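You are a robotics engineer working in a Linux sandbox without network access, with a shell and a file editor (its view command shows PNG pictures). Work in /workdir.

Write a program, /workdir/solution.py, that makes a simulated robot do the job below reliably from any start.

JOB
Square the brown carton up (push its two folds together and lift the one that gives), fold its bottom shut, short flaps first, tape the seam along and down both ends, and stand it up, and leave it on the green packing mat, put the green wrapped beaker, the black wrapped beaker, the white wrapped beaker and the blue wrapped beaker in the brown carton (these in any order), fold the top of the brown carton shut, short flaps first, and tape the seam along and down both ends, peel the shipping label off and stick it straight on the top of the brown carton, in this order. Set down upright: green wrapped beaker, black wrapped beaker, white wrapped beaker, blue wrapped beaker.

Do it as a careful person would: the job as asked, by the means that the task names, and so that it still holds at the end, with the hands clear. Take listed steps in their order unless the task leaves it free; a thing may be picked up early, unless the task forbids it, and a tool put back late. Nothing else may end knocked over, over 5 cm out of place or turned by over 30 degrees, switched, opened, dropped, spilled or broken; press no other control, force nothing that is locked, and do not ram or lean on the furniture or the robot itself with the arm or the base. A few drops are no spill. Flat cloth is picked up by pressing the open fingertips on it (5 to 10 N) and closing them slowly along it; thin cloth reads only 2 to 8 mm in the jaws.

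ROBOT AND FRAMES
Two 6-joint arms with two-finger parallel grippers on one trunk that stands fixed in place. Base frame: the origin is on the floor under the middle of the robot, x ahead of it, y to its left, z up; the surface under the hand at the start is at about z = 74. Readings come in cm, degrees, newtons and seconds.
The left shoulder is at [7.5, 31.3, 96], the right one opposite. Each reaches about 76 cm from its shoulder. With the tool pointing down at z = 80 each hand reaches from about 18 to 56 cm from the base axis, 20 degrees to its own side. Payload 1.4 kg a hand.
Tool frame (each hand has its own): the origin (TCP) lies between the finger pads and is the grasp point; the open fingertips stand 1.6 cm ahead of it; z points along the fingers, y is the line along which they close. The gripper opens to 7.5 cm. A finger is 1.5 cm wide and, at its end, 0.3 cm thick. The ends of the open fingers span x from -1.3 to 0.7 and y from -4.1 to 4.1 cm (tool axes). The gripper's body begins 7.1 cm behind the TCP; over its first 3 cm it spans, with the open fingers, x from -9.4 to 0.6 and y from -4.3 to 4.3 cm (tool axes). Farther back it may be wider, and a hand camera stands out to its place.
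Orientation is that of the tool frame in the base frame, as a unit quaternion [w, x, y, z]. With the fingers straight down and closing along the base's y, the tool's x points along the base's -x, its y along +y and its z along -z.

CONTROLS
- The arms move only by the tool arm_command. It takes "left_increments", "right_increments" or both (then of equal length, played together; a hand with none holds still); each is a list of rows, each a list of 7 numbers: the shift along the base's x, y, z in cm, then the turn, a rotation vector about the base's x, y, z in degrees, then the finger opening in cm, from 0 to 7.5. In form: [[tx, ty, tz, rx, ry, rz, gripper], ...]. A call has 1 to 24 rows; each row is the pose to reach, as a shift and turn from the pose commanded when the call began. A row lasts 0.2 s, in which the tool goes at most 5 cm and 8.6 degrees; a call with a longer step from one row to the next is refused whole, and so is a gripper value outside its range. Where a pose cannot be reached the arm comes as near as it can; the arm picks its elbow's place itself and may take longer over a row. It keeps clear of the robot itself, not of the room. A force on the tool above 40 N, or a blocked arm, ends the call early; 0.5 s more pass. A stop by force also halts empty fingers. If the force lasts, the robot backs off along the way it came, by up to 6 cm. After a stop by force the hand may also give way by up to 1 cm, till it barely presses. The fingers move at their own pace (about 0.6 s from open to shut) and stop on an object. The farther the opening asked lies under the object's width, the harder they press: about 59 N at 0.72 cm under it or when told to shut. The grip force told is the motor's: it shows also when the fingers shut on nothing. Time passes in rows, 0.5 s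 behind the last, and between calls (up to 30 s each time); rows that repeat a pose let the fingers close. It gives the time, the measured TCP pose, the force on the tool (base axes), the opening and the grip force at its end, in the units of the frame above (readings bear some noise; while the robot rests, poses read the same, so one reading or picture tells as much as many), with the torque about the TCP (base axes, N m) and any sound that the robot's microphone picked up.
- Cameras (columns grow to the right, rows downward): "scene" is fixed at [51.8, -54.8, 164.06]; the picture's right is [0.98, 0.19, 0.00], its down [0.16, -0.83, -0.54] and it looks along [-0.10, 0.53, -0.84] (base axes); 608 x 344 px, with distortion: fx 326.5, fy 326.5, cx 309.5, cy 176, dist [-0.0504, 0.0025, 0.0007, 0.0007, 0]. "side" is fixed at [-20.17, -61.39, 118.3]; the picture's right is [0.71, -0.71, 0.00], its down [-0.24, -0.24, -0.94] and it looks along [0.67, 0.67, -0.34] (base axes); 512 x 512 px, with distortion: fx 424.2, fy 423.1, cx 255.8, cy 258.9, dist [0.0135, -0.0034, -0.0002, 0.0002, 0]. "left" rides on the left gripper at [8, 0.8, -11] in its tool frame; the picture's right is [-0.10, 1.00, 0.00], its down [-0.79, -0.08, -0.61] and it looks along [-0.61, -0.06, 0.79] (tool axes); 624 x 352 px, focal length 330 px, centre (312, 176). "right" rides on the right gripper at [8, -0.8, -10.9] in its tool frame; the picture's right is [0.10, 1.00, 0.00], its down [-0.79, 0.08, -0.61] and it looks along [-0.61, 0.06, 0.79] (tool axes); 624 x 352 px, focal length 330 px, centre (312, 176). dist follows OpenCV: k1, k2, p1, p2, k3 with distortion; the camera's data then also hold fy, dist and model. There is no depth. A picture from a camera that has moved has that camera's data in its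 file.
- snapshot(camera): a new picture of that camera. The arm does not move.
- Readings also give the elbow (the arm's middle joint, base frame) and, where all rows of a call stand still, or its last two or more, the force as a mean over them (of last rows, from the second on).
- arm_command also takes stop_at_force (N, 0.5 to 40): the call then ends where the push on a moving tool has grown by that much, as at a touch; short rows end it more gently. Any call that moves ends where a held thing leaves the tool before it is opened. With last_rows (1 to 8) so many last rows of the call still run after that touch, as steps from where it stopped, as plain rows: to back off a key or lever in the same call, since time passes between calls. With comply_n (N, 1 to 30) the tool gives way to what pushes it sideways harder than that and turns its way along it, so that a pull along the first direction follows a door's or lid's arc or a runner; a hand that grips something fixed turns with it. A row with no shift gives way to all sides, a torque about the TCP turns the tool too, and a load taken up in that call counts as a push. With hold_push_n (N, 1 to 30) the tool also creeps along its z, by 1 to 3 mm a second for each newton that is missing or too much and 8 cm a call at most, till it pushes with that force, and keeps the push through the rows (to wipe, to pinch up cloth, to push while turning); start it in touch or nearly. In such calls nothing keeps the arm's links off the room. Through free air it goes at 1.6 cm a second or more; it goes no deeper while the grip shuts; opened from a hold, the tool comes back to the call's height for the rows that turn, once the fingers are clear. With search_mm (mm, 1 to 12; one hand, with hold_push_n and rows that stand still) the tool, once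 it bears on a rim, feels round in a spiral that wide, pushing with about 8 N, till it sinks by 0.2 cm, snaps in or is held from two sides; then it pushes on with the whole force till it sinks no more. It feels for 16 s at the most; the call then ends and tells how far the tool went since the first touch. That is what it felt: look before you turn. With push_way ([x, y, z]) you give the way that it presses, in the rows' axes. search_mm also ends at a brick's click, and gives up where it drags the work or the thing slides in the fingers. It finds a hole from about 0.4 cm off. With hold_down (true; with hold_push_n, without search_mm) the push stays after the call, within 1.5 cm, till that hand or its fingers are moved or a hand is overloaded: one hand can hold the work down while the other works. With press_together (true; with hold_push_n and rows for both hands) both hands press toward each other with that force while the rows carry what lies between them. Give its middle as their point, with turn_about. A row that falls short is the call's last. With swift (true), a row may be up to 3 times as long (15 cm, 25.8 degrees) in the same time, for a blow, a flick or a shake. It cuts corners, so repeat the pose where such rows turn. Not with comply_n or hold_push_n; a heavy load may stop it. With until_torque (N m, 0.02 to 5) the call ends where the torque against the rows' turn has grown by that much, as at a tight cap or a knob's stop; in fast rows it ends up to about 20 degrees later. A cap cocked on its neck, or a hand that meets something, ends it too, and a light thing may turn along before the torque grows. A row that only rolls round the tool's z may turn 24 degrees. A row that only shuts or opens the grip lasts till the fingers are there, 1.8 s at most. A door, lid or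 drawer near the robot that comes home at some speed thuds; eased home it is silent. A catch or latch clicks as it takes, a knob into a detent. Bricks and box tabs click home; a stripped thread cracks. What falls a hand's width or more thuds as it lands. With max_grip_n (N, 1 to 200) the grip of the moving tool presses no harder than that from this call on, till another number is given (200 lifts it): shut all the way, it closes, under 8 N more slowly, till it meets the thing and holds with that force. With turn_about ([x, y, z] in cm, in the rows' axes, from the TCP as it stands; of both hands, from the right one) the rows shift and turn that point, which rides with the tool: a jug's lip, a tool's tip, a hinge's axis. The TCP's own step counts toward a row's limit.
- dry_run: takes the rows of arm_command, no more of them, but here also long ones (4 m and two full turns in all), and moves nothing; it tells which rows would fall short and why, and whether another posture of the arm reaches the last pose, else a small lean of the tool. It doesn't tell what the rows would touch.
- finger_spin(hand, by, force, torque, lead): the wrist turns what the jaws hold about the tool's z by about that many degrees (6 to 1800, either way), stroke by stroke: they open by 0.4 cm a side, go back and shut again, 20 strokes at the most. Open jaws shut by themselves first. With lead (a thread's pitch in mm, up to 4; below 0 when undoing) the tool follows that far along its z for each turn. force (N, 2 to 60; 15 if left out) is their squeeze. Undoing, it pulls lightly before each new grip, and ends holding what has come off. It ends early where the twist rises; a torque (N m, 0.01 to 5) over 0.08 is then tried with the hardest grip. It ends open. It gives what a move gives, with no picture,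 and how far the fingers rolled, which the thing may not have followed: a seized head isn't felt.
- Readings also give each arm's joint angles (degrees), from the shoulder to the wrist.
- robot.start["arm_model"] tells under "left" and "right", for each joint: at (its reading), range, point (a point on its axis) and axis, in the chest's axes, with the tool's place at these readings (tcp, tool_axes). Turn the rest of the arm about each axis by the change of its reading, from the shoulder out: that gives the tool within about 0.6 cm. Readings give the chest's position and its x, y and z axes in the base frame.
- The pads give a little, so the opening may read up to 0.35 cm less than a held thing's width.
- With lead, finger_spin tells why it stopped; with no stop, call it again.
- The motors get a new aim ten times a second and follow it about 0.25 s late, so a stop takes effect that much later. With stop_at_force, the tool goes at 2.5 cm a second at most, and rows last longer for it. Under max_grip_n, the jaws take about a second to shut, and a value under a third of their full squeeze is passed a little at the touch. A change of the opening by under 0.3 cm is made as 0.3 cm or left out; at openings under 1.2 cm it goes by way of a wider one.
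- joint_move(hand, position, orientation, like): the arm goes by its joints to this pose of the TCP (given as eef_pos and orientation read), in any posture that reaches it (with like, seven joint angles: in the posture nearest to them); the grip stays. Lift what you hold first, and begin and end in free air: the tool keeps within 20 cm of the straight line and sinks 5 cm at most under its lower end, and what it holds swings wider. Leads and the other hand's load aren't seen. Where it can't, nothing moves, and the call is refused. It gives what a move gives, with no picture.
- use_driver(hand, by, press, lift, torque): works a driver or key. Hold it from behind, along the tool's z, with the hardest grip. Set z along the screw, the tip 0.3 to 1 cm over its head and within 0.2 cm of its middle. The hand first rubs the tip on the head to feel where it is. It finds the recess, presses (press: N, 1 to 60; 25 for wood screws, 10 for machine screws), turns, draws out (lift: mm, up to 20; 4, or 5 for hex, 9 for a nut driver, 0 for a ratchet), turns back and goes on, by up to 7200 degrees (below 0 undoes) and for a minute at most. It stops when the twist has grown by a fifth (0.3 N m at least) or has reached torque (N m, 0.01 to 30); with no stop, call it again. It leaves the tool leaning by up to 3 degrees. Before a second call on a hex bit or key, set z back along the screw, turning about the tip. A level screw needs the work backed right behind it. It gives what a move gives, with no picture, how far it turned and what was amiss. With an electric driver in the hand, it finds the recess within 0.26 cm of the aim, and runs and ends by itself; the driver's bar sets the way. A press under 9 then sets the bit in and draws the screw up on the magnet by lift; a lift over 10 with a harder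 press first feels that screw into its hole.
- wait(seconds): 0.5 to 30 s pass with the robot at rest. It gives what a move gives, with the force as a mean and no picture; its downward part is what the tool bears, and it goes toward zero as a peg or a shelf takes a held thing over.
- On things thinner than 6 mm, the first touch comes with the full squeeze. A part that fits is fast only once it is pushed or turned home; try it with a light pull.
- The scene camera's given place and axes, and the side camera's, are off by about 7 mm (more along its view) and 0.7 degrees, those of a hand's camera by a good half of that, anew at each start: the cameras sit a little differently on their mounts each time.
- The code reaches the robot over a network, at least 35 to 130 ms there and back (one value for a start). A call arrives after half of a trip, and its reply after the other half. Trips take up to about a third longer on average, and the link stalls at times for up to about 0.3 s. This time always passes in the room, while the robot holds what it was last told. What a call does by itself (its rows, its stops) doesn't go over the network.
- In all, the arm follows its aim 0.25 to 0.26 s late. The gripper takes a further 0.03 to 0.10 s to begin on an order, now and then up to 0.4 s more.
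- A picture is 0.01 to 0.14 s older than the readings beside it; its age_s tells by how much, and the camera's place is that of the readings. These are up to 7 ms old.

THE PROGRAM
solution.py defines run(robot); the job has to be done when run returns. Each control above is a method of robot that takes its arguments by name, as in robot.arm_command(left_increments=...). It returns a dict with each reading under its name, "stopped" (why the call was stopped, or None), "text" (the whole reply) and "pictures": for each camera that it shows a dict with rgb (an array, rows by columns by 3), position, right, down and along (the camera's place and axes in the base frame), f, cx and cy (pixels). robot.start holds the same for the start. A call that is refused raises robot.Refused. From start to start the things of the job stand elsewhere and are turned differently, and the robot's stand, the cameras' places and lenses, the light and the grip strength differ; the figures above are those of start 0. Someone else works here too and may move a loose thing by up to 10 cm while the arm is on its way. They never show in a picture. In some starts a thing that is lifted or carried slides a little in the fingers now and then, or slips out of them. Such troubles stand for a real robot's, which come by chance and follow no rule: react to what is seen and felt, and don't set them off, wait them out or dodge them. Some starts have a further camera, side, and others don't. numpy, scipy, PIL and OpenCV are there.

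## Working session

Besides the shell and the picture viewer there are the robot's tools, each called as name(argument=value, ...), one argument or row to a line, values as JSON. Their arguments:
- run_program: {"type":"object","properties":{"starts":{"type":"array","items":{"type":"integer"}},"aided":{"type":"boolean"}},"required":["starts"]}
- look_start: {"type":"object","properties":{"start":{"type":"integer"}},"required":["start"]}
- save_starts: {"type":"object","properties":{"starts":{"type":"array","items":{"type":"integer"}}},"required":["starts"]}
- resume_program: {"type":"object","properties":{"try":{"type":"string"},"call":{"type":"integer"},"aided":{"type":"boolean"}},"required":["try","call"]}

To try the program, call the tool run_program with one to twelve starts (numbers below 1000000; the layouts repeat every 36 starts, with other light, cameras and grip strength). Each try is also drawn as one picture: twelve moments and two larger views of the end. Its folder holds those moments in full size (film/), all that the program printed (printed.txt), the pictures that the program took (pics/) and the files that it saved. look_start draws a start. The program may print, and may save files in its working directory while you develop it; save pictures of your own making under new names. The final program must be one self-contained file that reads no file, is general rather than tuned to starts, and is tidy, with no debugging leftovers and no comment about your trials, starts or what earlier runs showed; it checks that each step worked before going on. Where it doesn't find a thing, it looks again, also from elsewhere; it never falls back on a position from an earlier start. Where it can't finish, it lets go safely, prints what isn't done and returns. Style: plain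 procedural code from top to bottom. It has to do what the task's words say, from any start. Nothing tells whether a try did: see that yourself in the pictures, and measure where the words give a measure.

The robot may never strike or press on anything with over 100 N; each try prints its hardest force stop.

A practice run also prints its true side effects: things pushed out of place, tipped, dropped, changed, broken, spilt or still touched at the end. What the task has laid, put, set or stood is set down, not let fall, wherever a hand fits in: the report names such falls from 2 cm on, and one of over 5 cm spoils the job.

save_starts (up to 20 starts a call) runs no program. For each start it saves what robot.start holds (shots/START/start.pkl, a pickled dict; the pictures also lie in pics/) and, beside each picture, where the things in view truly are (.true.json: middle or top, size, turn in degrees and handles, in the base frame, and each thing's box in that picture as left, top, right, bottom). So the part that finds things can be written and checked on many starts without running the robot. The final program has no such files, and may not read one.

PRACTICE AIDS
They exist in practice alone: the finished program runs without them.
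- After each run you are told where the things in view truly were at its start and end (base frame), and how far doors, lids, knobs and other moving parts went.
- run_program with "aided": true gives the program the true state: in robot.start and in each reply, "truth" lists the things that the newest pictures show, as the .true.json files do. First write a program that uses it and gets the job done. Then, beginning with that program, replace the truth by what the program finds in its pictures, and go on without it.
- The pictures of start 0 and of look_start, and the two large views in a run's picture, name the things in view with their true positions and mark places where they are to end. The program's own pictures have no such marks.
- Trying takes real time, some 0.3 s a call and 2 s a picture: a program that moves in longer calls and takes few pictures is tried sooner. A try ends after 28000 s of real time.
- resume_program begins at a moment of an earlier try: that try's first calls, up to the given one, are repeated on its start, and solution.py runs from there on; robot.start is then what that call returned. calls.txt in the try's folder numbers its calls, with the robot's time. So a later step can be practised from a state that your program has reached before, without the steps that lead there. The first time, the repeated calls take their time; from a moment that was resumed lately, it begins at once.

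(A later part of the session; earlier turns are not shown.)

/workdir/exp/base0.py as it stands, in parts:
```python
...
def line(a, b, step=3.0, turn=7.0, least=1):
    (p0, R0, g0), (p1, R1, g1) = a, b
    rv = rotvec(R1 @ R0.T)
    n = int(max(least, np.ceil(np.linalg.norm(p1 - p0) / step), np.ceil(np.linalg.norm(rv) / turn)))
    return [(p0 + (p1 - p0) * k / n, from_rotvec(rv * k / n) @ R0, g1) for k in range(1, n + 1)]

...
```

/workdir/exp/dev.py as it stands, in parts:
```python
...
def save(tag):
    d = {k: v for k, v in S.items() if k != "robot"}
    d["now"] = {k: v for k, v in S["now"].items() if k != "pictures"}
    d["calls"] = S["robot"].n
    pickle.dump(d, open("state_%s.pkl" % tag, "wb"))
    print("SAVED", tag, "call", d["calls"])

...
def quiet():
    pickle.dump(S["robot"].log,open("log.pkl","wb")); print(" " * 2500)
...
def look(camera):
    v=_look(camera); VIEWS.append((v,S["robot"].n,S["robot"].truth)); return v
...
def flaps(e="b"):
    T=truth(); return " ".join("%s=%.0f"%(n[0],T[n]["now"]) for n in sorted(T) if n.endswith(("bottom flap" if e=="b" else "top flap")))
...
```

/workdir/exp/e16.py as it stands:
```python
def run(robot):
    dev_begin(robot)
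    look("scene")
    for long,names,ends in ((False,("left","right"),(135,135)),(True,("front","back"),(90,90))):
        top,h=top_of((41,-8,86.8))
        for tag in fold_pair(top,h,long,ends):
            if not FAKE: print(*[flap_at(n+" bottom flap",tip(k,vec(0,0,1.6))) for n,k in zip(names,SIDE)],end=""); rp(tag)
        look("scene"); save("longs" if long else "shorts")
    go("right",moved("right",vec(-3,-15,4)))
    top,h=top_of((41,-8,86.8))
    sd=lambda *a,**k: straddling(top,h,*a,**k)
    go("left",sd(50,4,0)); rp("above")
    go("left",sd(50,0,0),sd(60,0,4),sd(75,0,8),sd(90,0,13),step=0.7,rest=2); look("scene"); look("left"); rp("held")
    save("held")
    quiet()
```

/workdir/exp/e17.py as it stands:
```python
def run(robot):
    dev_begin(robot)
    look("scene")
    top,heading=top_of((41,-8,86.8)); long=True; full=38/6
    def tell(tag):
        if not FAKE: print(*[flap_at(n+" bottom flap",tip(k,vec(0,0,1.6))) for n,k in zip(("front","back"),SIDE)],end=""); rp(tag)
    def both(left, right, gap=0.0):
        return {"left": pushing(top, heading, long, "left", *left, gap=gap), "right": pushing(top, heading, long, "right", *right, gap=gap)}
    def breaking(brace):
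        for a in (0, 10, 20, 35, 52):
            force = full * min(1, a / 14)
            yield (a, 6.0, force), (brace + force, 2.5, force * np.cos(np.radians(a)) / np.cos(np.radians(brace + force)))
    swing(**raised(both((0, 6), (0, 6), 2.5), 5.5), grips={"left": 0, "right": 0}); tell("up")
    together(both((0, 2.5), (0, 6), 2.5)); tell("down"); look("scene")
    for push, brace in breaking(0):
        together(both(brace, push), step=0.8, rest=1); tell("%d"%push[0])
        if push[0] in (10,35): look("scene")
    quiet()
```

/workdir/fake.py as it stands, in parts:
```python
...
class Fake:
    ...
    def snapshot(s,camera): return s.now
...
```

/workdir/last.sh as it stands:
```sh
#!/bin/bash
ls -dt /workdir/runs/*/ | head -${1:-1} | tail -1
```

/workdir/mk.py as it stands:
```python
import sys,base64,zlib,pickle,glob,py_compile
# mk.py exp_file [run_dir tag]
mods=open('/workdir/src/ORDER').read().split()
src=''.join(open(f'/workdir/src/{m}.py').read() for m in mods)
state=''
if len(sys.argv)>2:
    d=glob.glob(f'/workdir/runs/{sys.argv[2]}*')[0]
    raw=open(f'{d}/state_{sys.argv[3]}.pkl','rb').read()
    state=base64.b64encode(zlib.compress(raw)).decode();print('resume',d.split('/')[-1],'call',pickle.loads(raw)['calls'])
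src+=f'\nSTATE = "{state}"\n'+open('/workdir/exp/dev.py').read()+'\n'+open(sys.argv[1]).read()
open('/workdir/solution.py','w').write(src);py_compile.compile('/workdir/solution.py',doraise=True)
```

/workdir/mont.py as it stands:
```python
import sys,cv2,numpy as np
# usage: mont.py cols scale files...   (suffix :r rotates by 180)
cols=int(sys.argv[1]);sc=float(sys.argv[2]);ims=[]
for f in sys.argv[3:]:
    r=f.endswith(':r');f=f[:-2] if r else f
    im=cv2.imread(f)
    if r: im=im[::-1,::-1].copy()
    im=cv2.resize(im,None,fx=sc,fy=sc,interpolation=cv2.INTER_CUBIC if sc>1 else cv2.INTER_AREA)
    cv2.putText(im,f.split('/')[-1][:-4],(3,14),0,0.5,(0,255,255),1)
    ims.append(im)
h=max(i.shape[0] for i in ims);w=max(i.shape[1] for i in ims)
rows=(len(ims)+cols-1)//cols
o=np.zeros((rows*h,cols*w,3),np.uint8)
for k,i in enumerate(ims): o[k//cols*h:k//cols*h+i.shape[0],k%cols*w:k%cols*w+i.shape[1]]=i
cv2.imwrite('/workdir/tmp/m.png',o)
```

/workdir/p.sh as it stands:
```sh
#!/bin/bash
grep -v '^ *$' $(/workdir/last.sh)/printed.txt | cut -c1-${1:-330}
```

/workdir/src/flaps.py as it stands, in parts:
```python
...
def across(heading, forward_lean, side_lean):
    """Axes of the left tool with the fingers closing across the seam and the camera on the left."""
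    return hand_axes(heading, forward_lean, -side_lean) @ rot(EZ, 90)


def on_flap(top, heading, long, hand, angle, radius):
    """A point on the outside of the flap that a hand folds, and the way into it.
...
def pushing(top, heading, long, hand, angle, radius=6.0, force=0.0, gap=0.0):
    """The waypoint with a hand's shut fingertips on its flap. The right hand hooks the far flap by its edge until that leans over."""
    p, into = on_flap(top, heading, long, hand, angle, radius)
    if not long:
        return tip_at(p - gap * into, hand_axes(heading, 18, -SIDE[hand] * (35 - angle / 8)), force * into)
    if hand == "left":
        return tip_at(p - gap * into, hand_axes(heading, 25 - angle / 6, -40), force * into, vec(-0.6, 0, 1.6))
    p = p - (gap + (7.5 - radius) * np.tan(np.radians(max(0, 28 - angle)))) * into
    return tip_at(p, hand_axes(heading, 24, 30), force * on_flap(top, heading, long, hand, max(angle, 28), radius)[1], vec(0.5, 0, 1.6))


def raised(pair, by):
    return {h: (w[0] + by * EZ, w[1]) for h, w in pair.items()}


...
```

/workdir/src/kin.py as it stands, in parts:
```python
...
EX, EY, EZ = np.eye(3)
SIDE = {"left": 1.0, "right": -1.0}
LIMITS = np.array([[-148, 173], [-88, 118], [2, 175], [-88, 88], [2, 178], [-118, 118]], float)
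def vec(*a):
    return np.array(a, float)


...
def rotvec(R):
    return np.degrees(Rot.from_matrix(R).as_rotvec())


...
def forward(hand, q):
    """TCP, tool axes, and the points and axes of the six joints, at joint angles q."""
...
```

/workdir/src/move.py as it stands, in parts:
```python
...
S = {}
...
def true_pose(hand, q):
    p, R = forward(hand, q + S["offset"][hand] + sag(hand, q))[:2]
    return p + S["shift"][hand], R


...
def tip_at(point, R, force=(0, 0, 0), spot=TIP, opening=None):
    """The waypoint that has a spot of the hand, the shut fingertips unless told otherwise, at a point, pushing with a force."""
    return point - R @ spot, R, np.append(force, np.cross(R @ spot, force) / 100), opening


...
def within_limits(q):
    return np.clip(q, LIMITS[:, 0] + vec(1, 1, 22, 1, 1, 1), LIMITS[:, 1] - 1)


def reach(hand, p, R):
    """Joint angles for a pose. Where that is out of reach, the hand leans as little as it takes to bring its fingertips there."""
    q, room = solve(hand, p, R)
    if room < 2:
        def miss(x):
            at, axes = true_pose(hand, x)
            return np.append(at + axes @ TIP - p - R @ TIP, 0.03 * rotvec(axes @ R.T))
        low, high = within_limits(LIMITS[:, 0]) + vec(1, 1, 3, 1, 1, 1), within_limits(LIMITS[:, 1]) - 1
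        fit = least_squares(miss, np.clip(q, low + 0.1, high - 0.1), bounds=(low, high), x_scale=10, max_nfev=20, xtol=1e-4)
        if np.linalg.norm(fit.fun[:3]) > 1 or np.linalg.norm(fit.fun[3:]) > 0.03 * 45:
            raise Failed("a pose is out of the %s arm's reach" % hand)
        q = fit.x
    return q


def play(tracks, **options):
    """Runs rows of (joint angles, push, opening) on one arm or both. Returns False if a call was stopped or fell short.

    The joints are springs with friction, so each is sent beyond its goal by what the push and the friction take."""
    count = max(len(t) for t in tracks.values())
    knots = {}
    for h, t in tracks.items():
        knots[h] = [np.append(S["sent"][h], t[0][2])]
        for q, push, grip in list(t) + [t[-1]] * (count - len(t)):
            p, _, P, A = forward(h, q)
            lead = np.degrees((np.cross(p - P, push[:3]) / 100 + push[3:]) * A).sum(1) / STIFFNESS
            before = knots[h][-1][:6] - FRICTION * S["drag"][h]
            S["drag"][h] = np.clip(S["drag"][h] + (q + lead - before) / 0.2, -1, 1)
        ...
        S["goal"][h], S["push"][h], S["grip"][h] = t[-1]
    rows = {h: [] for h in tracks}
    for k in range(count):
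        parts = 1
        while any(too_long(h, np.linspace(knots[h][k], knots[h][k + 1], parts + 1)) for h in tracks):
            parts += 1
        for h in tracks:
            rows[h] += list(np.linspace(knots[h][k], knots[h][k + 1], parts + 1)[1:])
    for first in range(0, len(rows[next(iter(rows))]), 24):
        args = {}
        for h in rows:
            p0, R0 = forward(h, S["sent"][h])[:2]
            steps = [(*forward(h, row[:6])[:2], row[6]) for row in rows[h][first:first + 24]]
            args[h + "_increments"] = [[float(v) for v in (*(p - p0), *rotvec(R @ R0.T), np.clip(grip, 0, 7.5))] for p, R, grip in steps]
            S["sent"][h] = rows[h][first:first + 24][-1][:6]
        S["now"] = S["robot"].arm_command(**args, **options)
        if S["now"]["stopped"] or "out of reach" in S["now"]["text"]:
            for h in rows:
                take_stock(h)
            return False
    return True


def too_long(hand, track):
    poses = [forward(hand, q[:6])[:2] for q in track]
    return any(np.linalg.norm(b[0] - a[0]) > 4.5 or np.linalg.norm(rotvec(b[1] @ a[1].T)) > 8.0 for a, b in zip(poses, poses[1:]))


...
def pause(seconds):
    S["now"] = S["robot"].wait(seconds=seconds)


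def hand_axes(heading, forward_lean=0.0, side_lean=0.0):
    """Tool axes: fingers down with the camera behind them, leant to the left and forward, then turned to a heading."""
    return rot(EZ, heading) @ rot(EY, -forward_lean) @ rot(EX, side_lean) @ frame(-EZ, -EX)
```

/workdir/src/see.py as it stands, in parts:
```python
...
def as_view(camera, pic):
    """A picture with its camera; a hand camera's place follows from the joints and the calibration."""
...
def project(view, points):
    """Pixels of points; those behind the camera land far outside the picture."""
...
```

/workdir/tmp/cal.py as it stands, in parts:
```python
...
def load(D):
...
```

View /workdir/tmp/m.png

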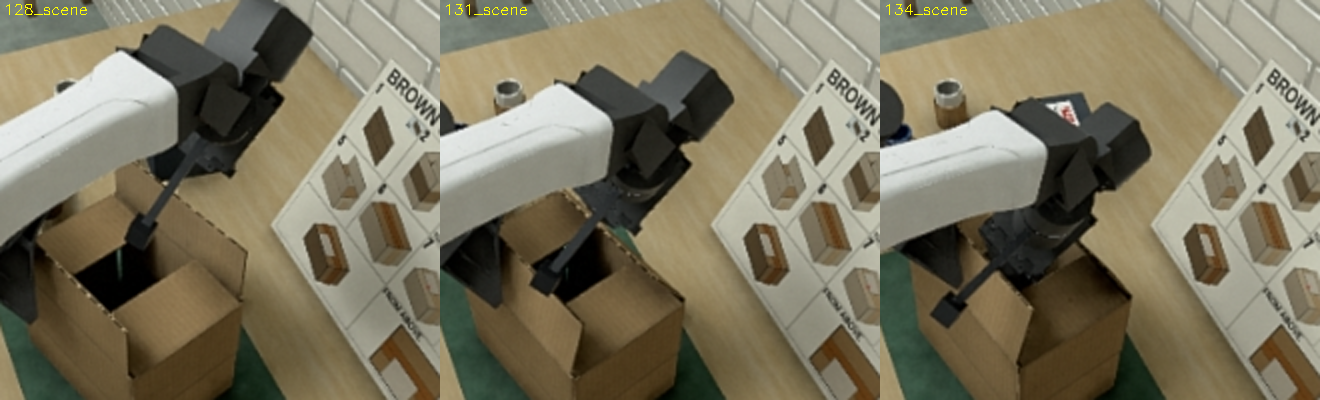

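```bash
cd /workdir && cat src/see.py | sed -n 1,93p; ls runs/046_start1/pics | tail; cat runs/046_start1/calls.txt | tail -12 | cut -c1-150
```

```text
# ---------------------------------------------------------------- pictures

def as_view(camera, pic):
    """A picture with its camera; a hand camera's place follows from the joints and the calibration."""
    view = {"name": camera, "rgb": pic["rgb"], "f": vec(pic["f"], pic.get("fy", pic["f"])), "mid": vec(pic["cx"] - 0.5, pic["cy"] - 0.5),
            "dist": np.array(pic.get("dist", np.zeros(5)), float), "at": np.array(pic["position"], float),
            "axes": np.column_stack([pic["right"], pic["down"], pic["along"]])}
    view["soft"] = cv2.GaussianBlur(pic["rgb"].astype(np.float32), (0, 0), 0.8)
    if camera in SIDE:
        p, R = np.array(S["now"][camera + "_eef_pos"]), from_quat(S["now"][camera + "_orientation"])
        view["on_tool"] = (R.T @ (view["at"] - p), R.T @ view["axes"])
        view["q"] = joints(camera) + sag(camera, joints(camera))
        view["width"] = width(camera)
        place_view(view, S["offset"][camera], S["shift"][camera], S["mount"][camera])
    elif camera in S.get("fixed", {}):
        view["at"], view["axes"] = S["fixed"][camera]
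    return view


def place_view(view, offset, shift, mount):
    p, R = forward(view["name"], view["q"] + offset)[:2]
    view["tool"] = (p + shift, R)
    view["at"] = p + shift + R @ (view["on_tool"][0] + mount[:3])
    view["axes"] = R @ from_rotvec(mount[3:]) @ view["on_tool"][1]


def look(camera):
    reply = S["robot"].snapshot(camera=camera)
    return as_view(camera, reply["pictures"][camera])


def project(view, points):
    """Pixels of points; those behind the camera land far outside the picture."""
    local = (np.asarray(points, float) - view["at"]) @ view["axes"]
    xy = local[..., :2] / np.maximum(local[..., 2:], 0.01)
    if view["dist"].any():
        k1, k2, p1, p2, _ = view["dist"]
        x, y = xy[..., 0], xy[..., 1]
        r2 = np.minimum(x * x + y * y, 2.5)
        gain = 1 + k1 * r2 + k2 * r2 * r2
        xy = np.stack([x * gain + 2 * p1 * x * y + p2 * (r2 + 2 * x * x), y * gain + p1 * (r2 + 2 * y * y) + 2 * p2 * x * y], -1)
    return xy * view["f"] + view["mid"]


def local_rays(view, pixels):
    xy = (np.asarray(pixels, float).reshape(-1, 2) - view["mid"]) / view["f"]
    if view["dist"].any() and len(xy):
        xy = cv2.undistortPoints(xy[:, None], np.eye(3), view["dist"])[:, 0]
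    return np.column_stack([xy, np.ones(len(xy))])


def on_plane(view, pixels, z):
    rays = local_rays(view, pixels) @ view["axes"].T
    return view["at"] + rays * ((z - view["at"][2]) / np.minimum(rays[:, 2], -1e-3))[:, None]


def inside(view, pixels, margin=2):
    rows, cols = view["rgb"].shape[:2]
    return (pixels[..., 0] >= margin) & (pixels[..., 1] >= margin) & (pixels[..., 0] < cols - 1 - margin) & (pixels[..., 1] < rows - 1 - margin)


def sample(image, pixels):
    """Values of an image at pixels of any shape."""
    flat = np.clip(pixels.reshape(-1, 2), -10, 5000).astype(np.float32)
    count = len(flat)
    flat = np.vstack([flat, np.zeros((-count % 1024 + 1024, 2), np.float32)]).reshape(-1, 1024, 2)
    out = cv2.remap(image, flat[..., 0], flat[..., 1], cv2.INTER_LINEAR, borderMode=cv2.BORDER_REPLICATE)
    return out.reshape(-1, *image.shape[2:])[:count].reshape(*pixels.shape[:-1], *image.shape[2:])


def gripper_mask(view):
    """The part of a hand camera's picture that its own gripper covers."""
    if "mask" not in view:
        mask = np.zeros(view["rgb"].shape[:2], np.uint8)
        if view["name"] in SIDE:
            p, R = view["tool"]
            half = view["width"] / 2
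            parts = [[(x, s * (half + y), z) for x, y, z in FINGER] for s in (-1, 1)]
            parts.append([(x, y, -6.3) for x in (-9.5, 1.2) for y in (-6.5, 6.5)] + [(1.2, y, -7.5) for y in (-6.5, 6.5)])
            for part in parts:
                hull = cv2.convexHull(np.clip(project(view, p + np.array(part) @ R.T), -2000, 2000).astype(np.int32))
                cv2.fillConvexPoly(mask, hull, 1)
            mask = cv2.dilate(mask, np.ones((7, 7), np.uint8))
        view["mask"] = mask
    return view["mask"]


def view_pose(camera_at, target, camera_side):
    """A tool pose that puts the hand camera at a place, with the target in the clear part of its picture."""
    R = frame(np.asarray(target, float) - camera_at, camera_side) @ rot(EY, 26)
    return np.asarray(camera_at, float) - R @ vec(8, 0, -11), R
124_scene.json
124_scene.png
125_scene.json
125_scene.png
128_scene.json
128_scene.png
131_scene.json
131_scene.png
134_scene.json
134_scene.png
94 237.2 s snapshot
95 237.4 s snapshot
96 239.1 s arm_command
97 240.5 s arm_command
98 240.6 s snapshot
99 242.3 s arm_command
100 243.5 s arm_command
101 243.6 s snapshot
102 244.8 s arm_command
103 246.2 s arm_command
104 246.3 s snapshot
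105 247.7 s arm_command
```

```bash
cd /workdir && cat tmp/lib.py; cat > tmp/over.py <<'E'
# over.py run pic logindex : draws the gripper model on a fixed-camera picture
exec(open('/workdir/tmp/lib.py').read())
import pickle,sys,json,glob
from PIL import Image
run=glob.glob('/workdir/runs/%s*'%sys.argv[1])[0]
S.update(pickle.load(open(glob.glob('/workdir/runs/008_start1/state_cal.pkl')[0],'rb')))
L=pickle.load(open(run+'/log.pkl','rb'))
out=[]
for pic,k in zip(sys.argv[2::2],sys.argv[3::2]):
    j=json.load(open(f'{run}/pics/{pic}.json'));j['rgb']=np.array(Image.open(f'{run}/pics/{pic}.png').convert('RGB'))
    v=as_view(pic.split('_')[1],j);im=cv2.resize(j['rgb'],None,fx=4,fy=4,interpolation=cv2.INTER_CUBIC)
    im=(255*(im/255.)**0.6).astype(np.uint8)
    for h in SIDE:
        p,R=true_pose(h,L[int(k)][h][2])
        P=lambda x:tuple(((project(v,p+R@vec(*x))+0.5)*4).astype(int))
        for a,b in [((0.7,0,1.6),(-1.3,0,1.6)),((0.7,0,1.6),(0.6,0,-7.1)),((-1.3,0,1.6),(-9.4,0,-7.1)),((0.6,-4.3,-7.1),(0.6,4.3,-7.1)),((-9.4,-4.3,-7.1),(-9.4,4.3,-7.1)),((0.6,4.3,-7.1),(-9.4,4.3,-7.1)),((0.6,-4.3,-7.1),(-9.4,-4.3,-7.1))]:
            cv2.line(im,P(a),P(b),(255,0,0),1)
        cv2.circle(im,P((8,0.8*SIDE[h],-11)),4,(0,255,0),1)
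    out.append(im[240:1040,950:1700])
Image.fromarray(np.hstack(out)).save('/workdir/tmp/m.png')
E
python3 tmp/over.py 046 128_scene 1 131_scene 3
```

```text
import sys
G={}
src=''.join(open(f'/workdir/src/{m}.py').read() for m in open('/workdir/src/ORDER').read().split())
exec(src,G)
globals().update({k:v for k,v in G.items() if not k.startswith('__')})
import pickle
def tri(obs):
    A=np.zeros((3,3));b=np.zeros(3)
    for v,px in obs:
        d=unit(local_rays(v,px)[0]@v['axes'].T);M=np.eye(3)-np.outer(d,d);A+=M;b+=M@v['at']
    p=np.linalg.solve(A,b)
    return p,[np.round(project(v,p)-px,1) for v,px in obs]
```

View /workdir/tmp/m.png

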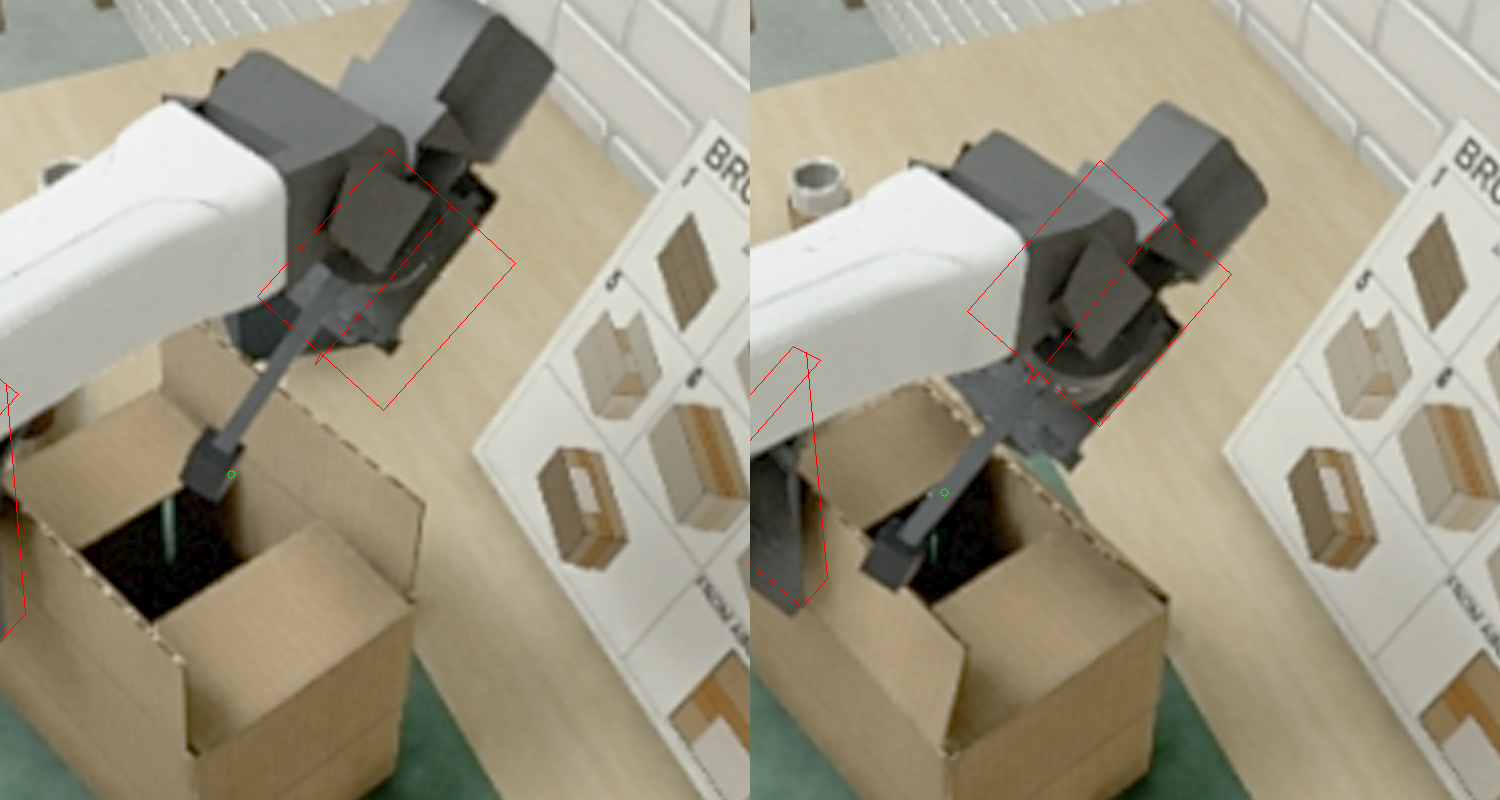

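```bash
cd /workdir && python3 - <<'E'
exec(open('/workdir/tmp/lib.py').read())
L=pickle.load(open('runs/046_start1/log.pkl','rb'))
for e in L:
    s,d,q,w=e['right']; print(s.round(1),(q-s).round(1),forward('right',q)[0].round(1),w.round(1))
E
cat runs/046_start1/pics/131_scene.json | head -c 600
```

```text
[18.8 49.5 26.6 72.6 60.9  5.3] [ 0.3  1.1 -0.7  1.6 -0.4 -0.1] [ 52.   -5.  103.3] [3.5 0.4 0.8 0.  0.  0. ]
[19.1 55.1 26.6 74.4 61.1  1.6] [ 0.2 -1.4  0.3 -1.1 -0.3  0.3] [ 52.5  -5.  100. ] [0.7 0.  0.1 0.  0.  0. ]
[19.3 53.3 26.6 80.7 60.9 -0.9] [-0.  -1.5  2.2 -4.7 -0.3  0.8] [ 51.1  -5.6 100.4] [ 0.5  1.   0.8  0.  -0.  -0. ]
[19.6 46.7 41.8 80.7 61.4 -1.2] [-0.3 -1.8 -1.4 -8.7 -0.4  0.4] [ 49.6  -6.3 100.7] [ 2.5  1.   1.1  0.  -0.1 -0.1]
[19.7 41.4 52.6 77.5 61.5 -1.2] [-0.4 -1.8 -0.2 -4.9 -0.7  0.3] [45.9 -7.5 99.2] [-0.5 -0.8  3.   0.  -0.1 -0. ]
[19.7 36.1 63.8 71.6 61.9 -1.3] [-0.1  0.8  1.6  0.1 -0.5  0.2] [42.  -8.8 95.4] [-0.7 -0.5 -1.1  0.  -0.  -0. ]
[19.5 32.7 72.8 65.1 62.8 -1.6] [-0.   0.5  0.   0.2 -0.4  0.2] [41.8 -9.3 94.5] [ 2.2  1.   0.9  0.  -0.  -0. ]
{"position": [26.07, -58.06, 158.53], "right": [0.9189, -0.3945, 0.0], "down": [-0.2933, -0.6831, -0.6689], "along": [0.2639, 0.6146, -0.7434], "f": 377.5, "cx": 309.5, "cy": 176.0, "fy": 377.6, "dist": [-0.0504, 0.0025, 0.0007, 0.0007, 0], "model": "radial", "age_s": 0.097}
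```

```bash
cd /workdir && python3 - <<'E'
s=open('tmp/over.py').read()
s=s.replace("        cv2.circle(","""        J=forward(h,L[int(k)][h][2]+S['offset'][h])[2]+S['shift'][h]
        for a,b in zip(J,J[1:]): cv2.line(im,tuple(((project(v,a)+.5)*4).astype(int)),tuple(((project(v,b)+.5)*4).astype(int)),(0,120,255),2)
        cv2.circle(""").replace("im[240:1040,950:1700]","cv2.resize(im[100:1200,400:1700],None,fx=0.5,fy=0.5,interpolation=cv2.INTER_AREA)")
open('tmp/over.py','w').write(s)
E
python3 tmp/over.py 046 128_scene 1 131_scene 3 134_scene 5
```

```text
(no output)
```

View /workdir/tmp/m.png

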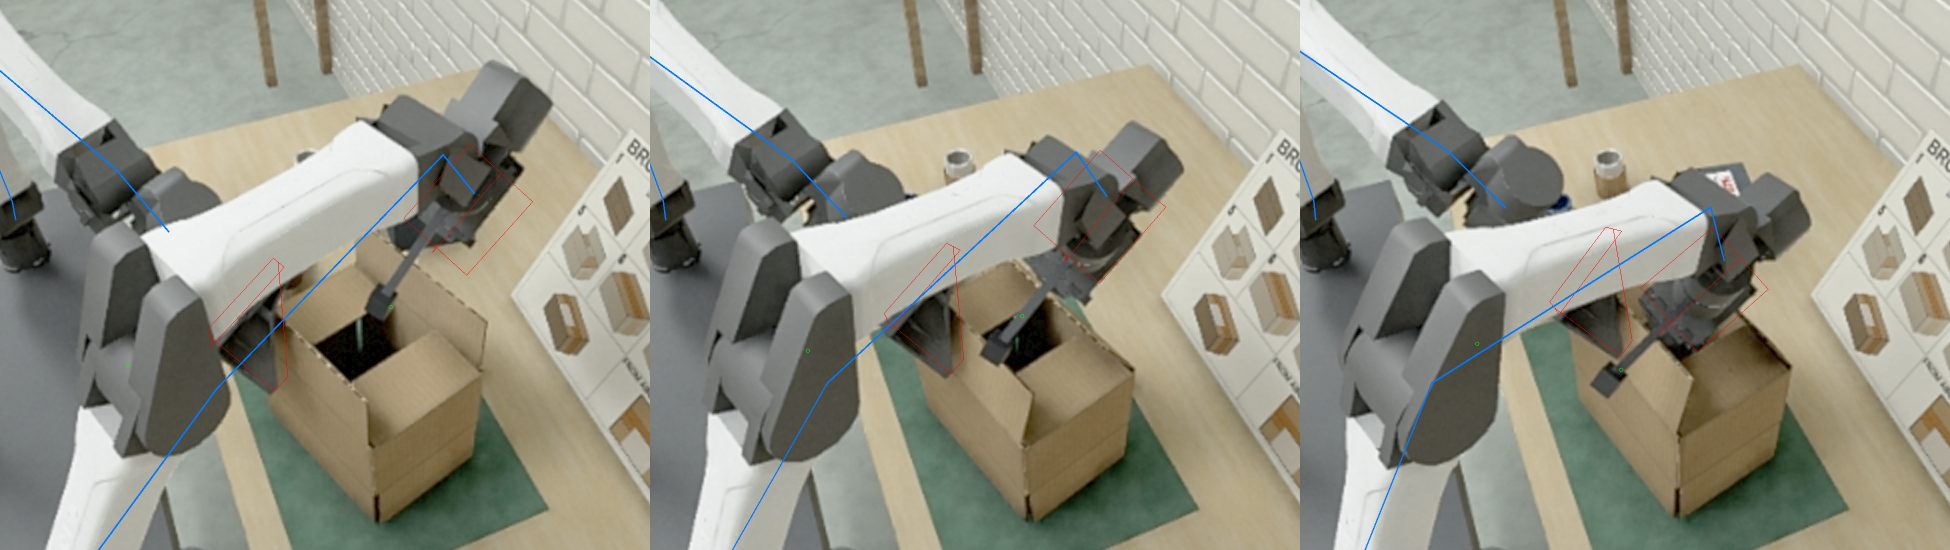

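```bash
cd /workdir && python3 - <<'E'
s=open('exp/e17.py').read()
a=s.index('        if push[0] in (10,35)')
s=s[:a]+'''        if push[0]==10:
            q=lambda r:print(np.array(r["right_joint angles"]),r["right_eef_pos"],r["right_ft_force"],r["time"],flaps())
            q(S["now"]); print(S["now"]["text"][:900])
            for k in range(3): q(S["robot"].snapshot(camera="scene"))
            pause(1); q(S["now"]); tell("wait"); break
    quiet()
'''
open('exp/e17.py','w').write(s)
E
python3 mk.py exp/e17.py 045 shorts
```

```text
resume 045_start1 call 94
```

resume_program(
  try="045_start1",
  call=94,
  aided=true,
)

```text
start 1: the program crashed; ended at 244 s after 7 calls; force stops 0; side effects: carton back bottom is still touched; carton front bottom is still touched; picture: runs/047_start1/film.png
truly, at the start (base frame, cm): brown carton middle [45.6, -1.2, 74.4], turned -87.0 degrees; green packing mat top [42.5, -5.0, 74.2], turned -90.0 degrees; green wrapped beaker middle [39.5, 22.9, 77.6], turned 113.0 degrees; brown carton inside top [41.1, -1.4, 82.0], turned -87.0 degrees; black wrapped beaker middle [30.7, 34.4, 77.6], turned -84.0 degrees; white wrapped beaker middle [49.7, 40.9, 77.6], turned -169.0 degrees; blue wrapped beaker middle [38.9, 33.4, 77.6], turned 131.0 degrees; shipping label middle [60.2, 26.6, 81.5], turned -99.0 degrees; brown carton left bottom flap middle [37.0, 2.0, 75.0], turned to 0.0 degrees (shut 90.0, open 0.0); brown carton front bottom flap middle [36.7, -1.6, 74.4], turned to 0.0 degrees (shut 90.0, open 0.0); brown carton left wall middle [45.4, 2.3, 75.0], turned to 2.0 degrees (shut 90.0, open 0.0); brown carton back bottom flap middle [37.4, -16.5, 75.3], turned to 0.0 degrees (shut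 90.0, open 0.0); brown carton back wall middle [46.3, -16.1, 75.3], turned to 178.0 degrees (shut 90.0, open 0.0); brown carton left top flap middle [53.9, 2.7, 75.0], turned to 0.0 degrees (shut 90.0, open 0.0); brown carton front top flap middle [54.5, -0.8, 74.4], turned to 0.0 degrees (shut 90.0, open 0.0); brown carton right wall middle [46.5, -19.7, 74.6], turned to 2.0 degrees (shut 90.0, open 0.0)
truly, at the end (base frame, cm): brown carton middle [34.7, -9.6, 86.8], turned -75.0 degrees; green wrapped beaker middle [39.5, 22.9, 77.6], turned 113.0 degrees; brown carton inside top [42.1, -7.6, 91.3], turned -75.0 degrees; black wrapped beaker middle [30.7, 34.4, 77.6], turned -84.0 degrees; white wrapped beaker middle [49.7, 40.9, 77.6], turned -169.0 degrees; blue wrapped beaker middle [38.9, 33.4, 77.6], turned 131.0 degrees; shipping label middle [60.2, 26.6, 81.5], turned -99.0 degrees; brown carton front bottom flap middle [35.7, -9.3, 95.6], turned to 14.5 degrees (shut 90.0, open 0.0); brown carton back bottom flap middle [46.9, -6.1, 94.6], turned to 44.6 degrees (shut 90.0, open 0.0); brown carton right bottom flap middle [44.0, -14.6, 91.8], turned to 85.9 degrees (shut 90.0, open 0.0); brown carton left bottom flap middle [40.3, -0.4, 91.7], turned to 88.0 degrees (shut 90.0, open 0.0); brown carton back wall middle [49.5, -5.4, 86.8], turned to 89.5 degrees (shut 90.0, open 0.0); brown carton right wall middle [45.1, -18.3, 86.8], turned to 90.5 degrees (shut 90.0, open 0.0); brown carton left wall middle [39.2, 3.3, 86.8], turned to 90.5 degrees (shut 90.0, open 0.0); brown carton front top flap middle [34.8, -9.5, 78.0], turned to 1.1 degrees (shut 90.0, open 0.0); brown carton back top flap middle [49.5, -5.4, 78.0], turned to 1.2 degrees (shut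 90.0, open 0.0)
truly, parts that move: brown carton left bottom flap turns from 90 (shut) to 0 (open) degrees: 0 at the start, 0 to 88.1 on the way, 88 at the end; brown carton front bottom flap turns from 90 (shut) to 0 (open) degrees: 0 at the start, -1.4 to 14.5 on the way, 14.5 at the end; brown carton left wall turns from 90 (shut) to 0 (open) degrees: 2 at the start, 2 to 90.5 on the way, 90.5 at the end; brown carton back bottom flap turns from 90 (shut) to 0 (open) degrees: 0 at the start, -1.5 to 44.6 on the way, 44.6 at the end; brown carton back wall turns from 90 (shut) to 0 (open) degrees: 178 at the start, 89.5 to 178 on the way, 89.5 at the end; brown carton left top flap turns from 90 (shut) to 0 (open) degrees: 0 at the start, 0 to 0 on the way, -0 at the end; brown carton front top flap turns from 90 (shut) to 0 (open) degrees: 0 at the start, 0 to 1.1 on the way, 1.1 at the end; brown carton right wall turns from 90 (shut) to 0 (open) degrees: 2 at the start, 2 to 90.5 on the way, 90.5 at the end
r11.1 o3.0 r10.8 o3.4  up c [41.5 -7.5 86.8] h19 tilt0 th87 b=-2 f=-1 l=88 r=85 | legs f=1 l=-0 | l e[0.0 -0.2 -0.2] F[0.4 -0.3 -0.4] r e[-0.3 0.4 -1.0] F[3.5 0.4 0.8]
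r2.7 o3.5 r7.4 o3.9  down c [41.5 -7.6 86.8] h19 tilt0 th88 b=-1 f=2 l=88 r=85 | legs f=1 l=-0 | l e[0.0 -0.5 0.5] F[-0.5 -0.6 1.3] r e[0.1 0.4 1.0] F[0.7 0.0 0.1]
r2.6 o2.6 r7.4 o2.9  0 c [42.3 -7.5 86.8] h16 tilt0 th90 b=6 f=7 l=88 r=85 | legs b=2 f=0 | l e[-0.6 -0.7 0.6] F[-3.6 0.7 1.3] r e[1.3 0.4 1.4] F[3.2 1.4 4.1]
r2.8 o1.3 r6.1 o5.6  10 c [42.1 -7.5 86.8] h15 tilt0 th90 b=42 f=14 l=88 r=86 | legs b=1 f=1 | l e[0.7 -0.3 0.7] F[-5.0 -0.3 0.4] r e[0.6 0.3 2.0] F[2.7 0.9 2.0]
[19.3 44.   0.  41.2 71.7 60.8 -0.9] [49.42, -6.29, 101.12] [2.7, 0.9, 2.0] 243.7 b=42 f=14 l=88 r=86
time: 243.7
left_eef_pos: [32.73, -10.14, 97.05]
left_orientation: [0.265, -0.091, 0.898, -0.34]
left_ft_force: [-5.0, -0.3, 0.4]
left_ft_torque: [0.03, -0.17, 0.17]
left_width: 0.0
left_finger_force: 40.7
left_joint angles: [53.7, 10.1, 0.0, 112.2, 6.8, 95.7, 62.6]
left_elbow: [9.89, 24.6, 122.01]
right_eef_pos: [49.42, -6.29, 101.12]
right_orientation: [0.152, -0.216, 0.924, 0.274]
right_ft_force: [2.7, 0.9, 2.0]
right_ft_torque: [0.01, -0.08, -0.04]
right_width: 0.0
right_finger_force: 43.6
right_joint angles: [19.3, 44.0, 0.0, 41.2, 71.7, 60.8, -0.9]
right_elbow: [25.19, -23.29, 115.01]
left joints allow a turn about the tool's z of: [180.0, -50.0]
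right joints allow a turn about the tool's z of: [120.0, -120.0]
chest position: [-0.03, -0.01, 95.99]
chest axes: [[1.0, 0.0, 0.0001], [0.0, 1.0, 0.0], [-0.0001, 0.0, 1.0]]
Traceback (most recent call last):
  File "solution.py", line 885, in run
    for k in range(3): q(S["robot"].snapshot(camera="scene"))
                       ~^^^^^^^^^^^^^^^^^^^^^^^^^^^^^^^^^^^^^
  File "solution.py", line 883, in <lambda>
    q=lambda r:print(np.array(r["right_joint angles"]),r["right_eef_pos"],r["right_ft_force"],r["time"],flaps())
                              ~^^^^^^^^^^^^^^^^^^^^^^
KeyError: 'right_joint angles'
```

```bash
cd /workdir && ./p.sh
```

```text
r11.1 o3.0 r10.8 o3.4  up c [41.5 -7.5 86.8] h19 tilt0 th87 b=-2 f=-1 l=88 r=85 | legs f=1 l=-0 | l e[0.0 -0.2 -0.2] F[0.4 -0.3 -0.4] r e[-0.3 0.4 -1.0] F[3.5 0.4 0.8]
r2.7 o3.5 r7.4 o3.9  down c [41.5 -7.6 86.8] h19 tilt0 th88 b=-1 f=2 l=88 r=85 | legs f=1 l=-0 | l e[0.0 -0.5 0.5] F[-0.5 -0.6 1.3] r e[0.1 0.4 1.0] F[0.7 0.0 0.1]
r2.6 o2.6 r7.4 o2.9  0 c [42.3 -7.5 86.8] h16 tilt0 th90 b=6 f=7 l=88 r=85 | legs b=2 f=0 | l e[-0.6 -0.7 0.6] F[-3.6 0.7 1.3] r e[1.3 0.4 1.4] F[3.2 1.4 4.1]
r2.8 o1.3 r6.1 o5.6  10 c [42.1 -7.5 86.8] h15 tilt0 th90 b=42 f=14 l=88 r=86 | legs b=1 f=1 | l e[0.7 -0.3 0.7] F[-5.0 -0.3 0.4] r e[0.6 0.3 2.0] F[2.7 0.9 2.0]
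[19.3 44.   0.  41.2 71.7 60.8 -0.9] [49.42, -6.29, 101.12] [2.7, 0.9, 2.0] 243.7 b=42 f=14 l=88 r=86
time: 243.7
left_eef_pos: [32.73, -10.14, 97.05]
left_orientation: [0.265, -0.091, 0.898, -0.34]
left_ft_force: [-5.0, -0.3, 0.4]
left_ft_torque: [0.03, -0.17, 0.17]
left_width: 0.0
left_finger_force: 40.7
left_joint angles: [53.7, 10.1, 0.0, 112.2, 6.8, 95.7, 62.6]
left_elbow: [9.89, 24.6, 122.01]
right_eef_pos: [49.42, -6.29, 101.12]
right_orientation: [0.152, -0.216, 0.924, 0.274]
right_ft_force: [2.7, 0.9, 2.0]
right_ft_torque: [0.01, -0.08, -0.04]
right_width: 0.0
right_finger_force: 43.6
right_joint angles: [19.3, 44.0, 0.0, 41.2, 71.7, 60.8, -0.9]
right_elbow: [25.19, -23.29, 115.01]
left joints allow a turn about the tool's z of: [180.0, -50.0]
right joints allow a turn about the tool's z of: [120.0, -120.0]
chest position: [-0.03, -0.01, 95.99]
chest axes: [[1.0, 0.0, 0.0001], [0.0, 1.0, 0.0], [-0.0001, 0.0, 1.0]]
Traceback (most recent call last):
  File "solution.py", line 885, in run
    for k in range(3): q(S["robot"].snapshot(camera="scene"))
                       ~^^^^^^^^^^^^^^^^^^^^^^^^^^^^^^^^^^^^^
  File "solution.py", line 883, in <lambda>
    q=lambda r:print(np.array(r["right_joint angles"]),r["right_eef_pos"],r["right_ft_force"],r["time"],flaps())
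                              ~^^^^^^^^^^^^^^^^^^^^^^
KeyError: 'right_joint angles'
```

```bash
cd /workdir && python3 - <<'E'
s=open('exp/e17.py').read()
a=s.index('        if push[0]==10:')
s=s[:a]+'''        if push[0]==10:
            q=lambda r:print(np.array(r["right_joint angles"]),r["right_eef_pos"],r["right_ft_force"],r["time"],flaps())
            for k in range(3): q(S["now"]); pause(0.5)
            tell("wait"); look("scene"); look("right"); look("left"); break
    quiet()
'''
s=s.replace('tell("down"); look("scene")','tell("down"); look("right")')
open('exp/e17.py','w').write(s)
E
python3 mk.py exp/e17.py 045 shorts
```

```text
resume 045_start1 call 94
```

resume_program(
  try="045_start1",
  call=94,
  aided=true,
)

```text
start 1: the program ran to its end; ended at 247 s after 12 calls; force stops 0; side effects: carton back bottom is still touched; carton front bottom is still touched; picture: runs/048_start1/film.png
truly, at the start (base frame, cm): brown carton middle [45.6, -1.2, 74.4], turned -87.0 degrees; green packing mat top [42.5, -5.0, 74.2], turned -90.0 degrees; green wrapped beaker middle [39.5, 22.9, 77.6], turned 113.0 degrees; brown carton inside top [41.1, -1.4, 82.0], turned -87.0 degrees; black wrapped beaker middle [30.7, 34.4, 77.6], turned -84.0 degrees; white wrapped beaker middle [49.7, 40.9, 77.6], turned -169.0 degrees; blue wrapped beaker middle [38.9, 33.4, 77.6], turned 131.0 degrees; shipping label middle [60.2, 26.6, 81.5], turned -99.0 degrees; brown carton left bottom flap middle [37.0, 2.0, 75.0], turned to 0.0 degrees (shut 90.0, open 0.0); brown carton front bottom flap middle [36.7, -1.6, 74.4], turned to 0.0 degrees (shut 90.0, open 0.0); brown carton left wall middle [45.4, 2.3, 75.0], turned to 2.0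 degrees (shut 90.0, open 0.0); brown carton back bottom flap middle [37.4, -16.5, 75.3], turned to 0.0 degrees (shut 90.0, open 0.0); brown carton back wall middle [46.3, -16.1, 75.3], turned to 178.0 degrees (shut 90.0, open 0.0); brown carton left top flap middle [53.9, 2.7, 75.0], turned to 0.0 degrees (shut 90.0, open 0.0); brown carton front top flap middle [54.5, -0.8, 74.4], turned to 0.0 degrees (shut 90.0, open 0.0); brown carton right wall middle [46.5, -19.7, 74.6], turned to 2.0 degrees (shut 90.0, open 0.0)
truly, at the end (base frame, cm): brown carton middle [35.0, -9.5, 86.9], turned -74.0 degrees; green wrapped beaker middle [39.5, 22.9, 77.6], turned 113.0 degrees; brown carton inside top [42.3, -7.4, 91.3], turned -74.0 degrees; black wrapped beaker middle [30.7, 34.4, 77.6], turned -84.0 degrees; white wrapped beaker middle [49.7, 40.9, 77.6], turned -169.0 degrees; blue wrapped beaker middle [38.9, 33.4, 77.6], turned 131.0 degrees; shipping label middle [60.2, 26.6, 81.5], turned -99.0 degrees; brown carton front bottom flap middle [35.9, -9.2, 95.6], turned to 14.5 degrees (shut 90.0, open 0.0); brown carton back bottom flap middle [48.1, -5.7, 95.3], turned to 26.8 degrees (shut 90.0, open 0.0); brown carton right bottom flap middle [44.4, -14.5, 91.9], turned to 84.7 degrees (shut 90.0, open 0.0); brown carton left bottom flap middle [40.3, -0.3, 91.7], turned to 88.0 degrees (shut 90.0, open 0.0); brown carton back wall middle [49.7, -5.3, 86.8], turned to 90.3 degrees (shut 90.0, open 0.0); brown carton left wall middle [39.2, 3.4, 86.9], turned to 89.7 degrees (shut 90.0, open 0.0); brown carton right wall middle [45.5, -18.1, 86.9], turned to 89.7 degrees (shut 90.0, open 0.0); brown carton front top flap middle [35.0, -9.5, 78.0], turned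 to 0.8 degrees (shut 90.0, open 0.0); brown carton back top flap middle [49.5, -5.3, 78.0], turned to 3.1 degrees (shut 90.0, open 0.0)
truly, parts that move: brown carton left bottom flap turns from 90 (shut) to 0 (open) degrees: 0 at the start, 0 to 88.1 on the way, 88 at the end; brown carton front bottom flap turns from 90 (shut) to 0 (open) degrees: 0 at the start, -1.4 to 14.6 on the way, 14.5 at the end; brown carton left wall turns from 90 (shut) to 0 (open) degrees: 2 at the start, 2 to 90.6 on the way, 89.7 at the end; brown carton back bottom flap turns from 90 (shut) to 0 (open) degrees: 0 at the start, -1.5 to 32.4 on the way, 26.8 at the end; brown carton back wall turns from 90 (shut) to 0 (open) degrees: 178 at the start, 89.4 to 178 on the way, 90.3 at the end; brown carton left top flap turns from 90 (shut) to 0 (open) degrees: 0 at the start, 0 to 0 on the way, -0 at the end; brown carton front top flap turns from 90 (shut) to 0 (open) degrees: 0 at the start, 0 to 0.9 on the way, 0.8 at the end; brown carton right wall turns from 90 (shut) to 0 (open) degrees: 2 at the start, 2 to 90.6 on the way, 89.7 at the end
```

```bash
cd /workdir && ./p.sh | tail -5; python3 mont.py 2 1 $(ls $(./last.sh)/pics/*.png | tail -4)
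```

```text
r2.7 o1.4 r6.4 o4.6  10 c [42.2 -7.5 86.8] h16 tilt0 th90 b=32 f=15 l=88 r=85 | legs b=2 f=1 | l e[0.6 -0.4 0.6] F[-5.6 -1.6 0.6] r e[0.8 0.3 1.6] F[2.6 0.2 2.2]
[19.3 44.9  0.  40.4 72.  61.  -0.8] [49.6, -6.23, 100.7] [2.6, 0.2, 2.2] 243.5 b=32 f=15 l=88 r=85
[19.3 45.4  0.  41.1 75.5 61.  -0.8] [48.16, -6.72, 99.78] [-0.2, -0.4, 0.5] 244.6 b=29 f=15 l=88 r=85
[19.3 45.6  0.  40.9 76.9 61.  -0.8] [47.73, -6.88, 99.65] [-0.8, -0.5, -0.5] 245.7 b=27 f=14 l=88 r=85
r2.7 o1.4 r6.7 o1.2  wait c [42.3 -7.4 86.9] h16 tilt0 th90 b=27 f=14 l=88 r=85 | legs b=3 f=1 | l e[0.8 -0.3 0.6] F[-4.5 0.1 0.9] r e[-1.0 -0.3 0.3] F[0.1 -1.1 -0.4]
```

View /workdir/tmp/m.png

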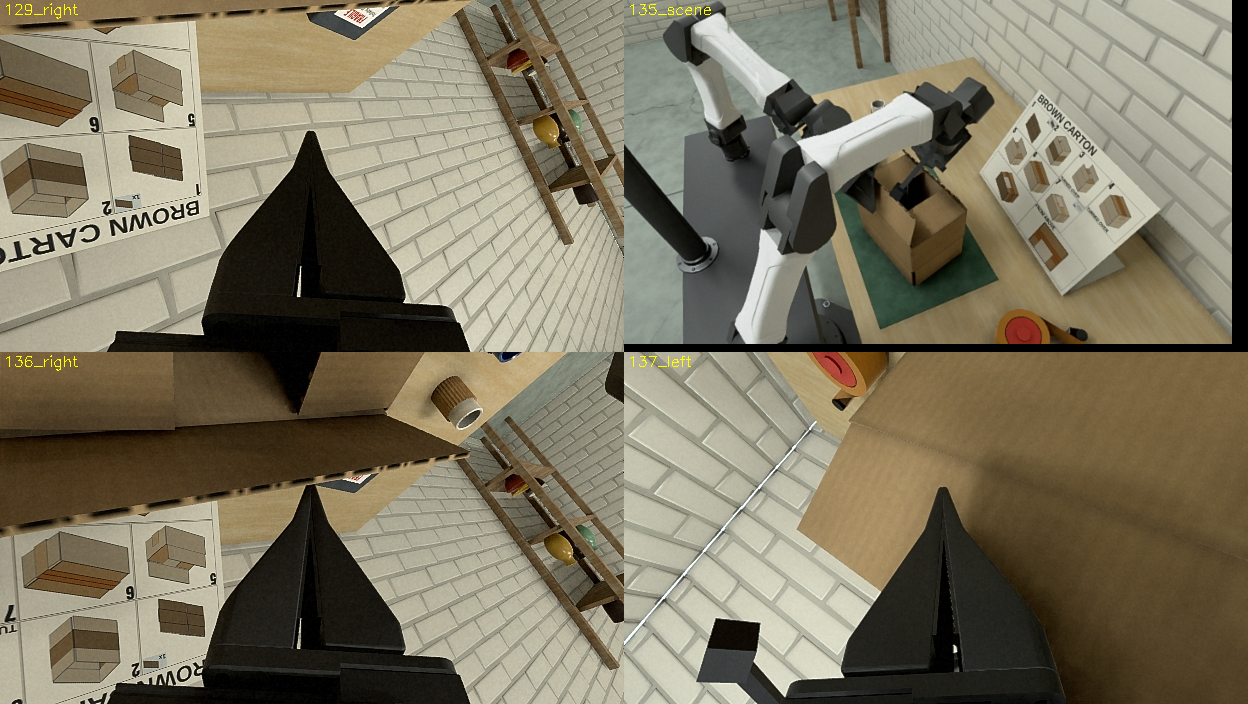

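```bash
cd /workdir && python3 - <<'E'
s=open('src/move.py').read()
a=s.index("    for first in range(0, len(rows[next(iter(rows))]), 24):");b=s.index("        S[\"now\"] = S[\"robot\"].arm_command")
s=s[:a]+'''    total = len(next(iter(rows.values())))
    for part in np.array_split(np.arange(total), -(-total // 22)):
        args = {}
        for h in rows:
            p0, R0 = forward(h, S["sent"][h])[:2]
            track = np.array([rows[h][k] for k in (*part, part[-1], part[-1])])
            eased = np.vstack([S["sent"][h], S["sent"][h], track[:, :6]])
            steps = [(*forward(h, q)[:2], grip) for q, grip in zip((eased[:-2] + eased[1:-1] + eased[2:]) / 3, track[:, 6])]
            args[h + "_increments"] = [[float(v) for v in (*(p - p0), *rotvec(R @ R0.T), np.clip(grip, 0, 7.5))] for p, R, grip in steps]
            S["sent"][h] = track[-1, :6]
'''+s[b:]
s=s.replace('''    poses = [forward(hand, q[:6])[:2] for q in track]
    return any(''','''    poses = [forward(hand, q[:6])[:2] for q in track]
    return np.abs(track[1, :3] - track[0, :3]).max() > 4.5 or any(''')
s=s.replace("vec(1, 1, 22, 1, 1, 1)","vec(1, 1, 22, 1, 1, 1)").replace("within_limits(LIMITS[:, 0]) + vec(1, 1, 3, 1, 1, 1)","within_limits(LIMITS[:, 0]) + vec(1, 1, 12, 1, 1, 1)").replace("    if room < 2:\n","    if room < 2 or q[2] < 36:\n")
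s=s.replace("The joints are springs with friction, so each is sent beyond its goal by what the push and the friction take.","The joints are springs with friction, so each is sent beyond its goal by what the push and the friction take.\n    Every call eases in and out, or the arm would go on swinging.")
open('src/move.py','w').write(s)
s=open('src/flaps.py').read()
a=s.index('    if hand == "left":\n        return tip_at(p - gap');b=s.index("def raised")
s=s[:a]+'''    if hand == "left":
        return tip_at(p - gap * into, across(heading, 32 - angle / 4, 48), force * into, vec(0, 0.2, 1.6))
    lean = 36 - angle / 4 if radius > 3 else 22
    hook = max(angle, lean + 3.5)
    p = p - (gap + (7.5 - radius) * np.tan(np.radians(hook - angle))) * into - 1.5 * (hook - angle) / 40 * EZ
    return tip_at(p, hand_axes(heading, lean, 20 + angle / 9), force * on_flap(top, heading, long, hand, hook, radius)[1], vec(0.5, 0, 1.6))


'''+s[b:]
open('src/flaps.py','w').write(s)
s=open('exp/e16.py').read()
s=s.replace('((False,("left","right"),(135,135)),(True,("front","back"),(90,90)))','((True,("front","back"),(90,90)),)')
open('exp/e16b.py','w').write(s)
E
python3 mk.py exp/e16b.py 045 shorts && python3 fake.py | tail
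```

```text
resume 045_start1 call 94
fake ok
```

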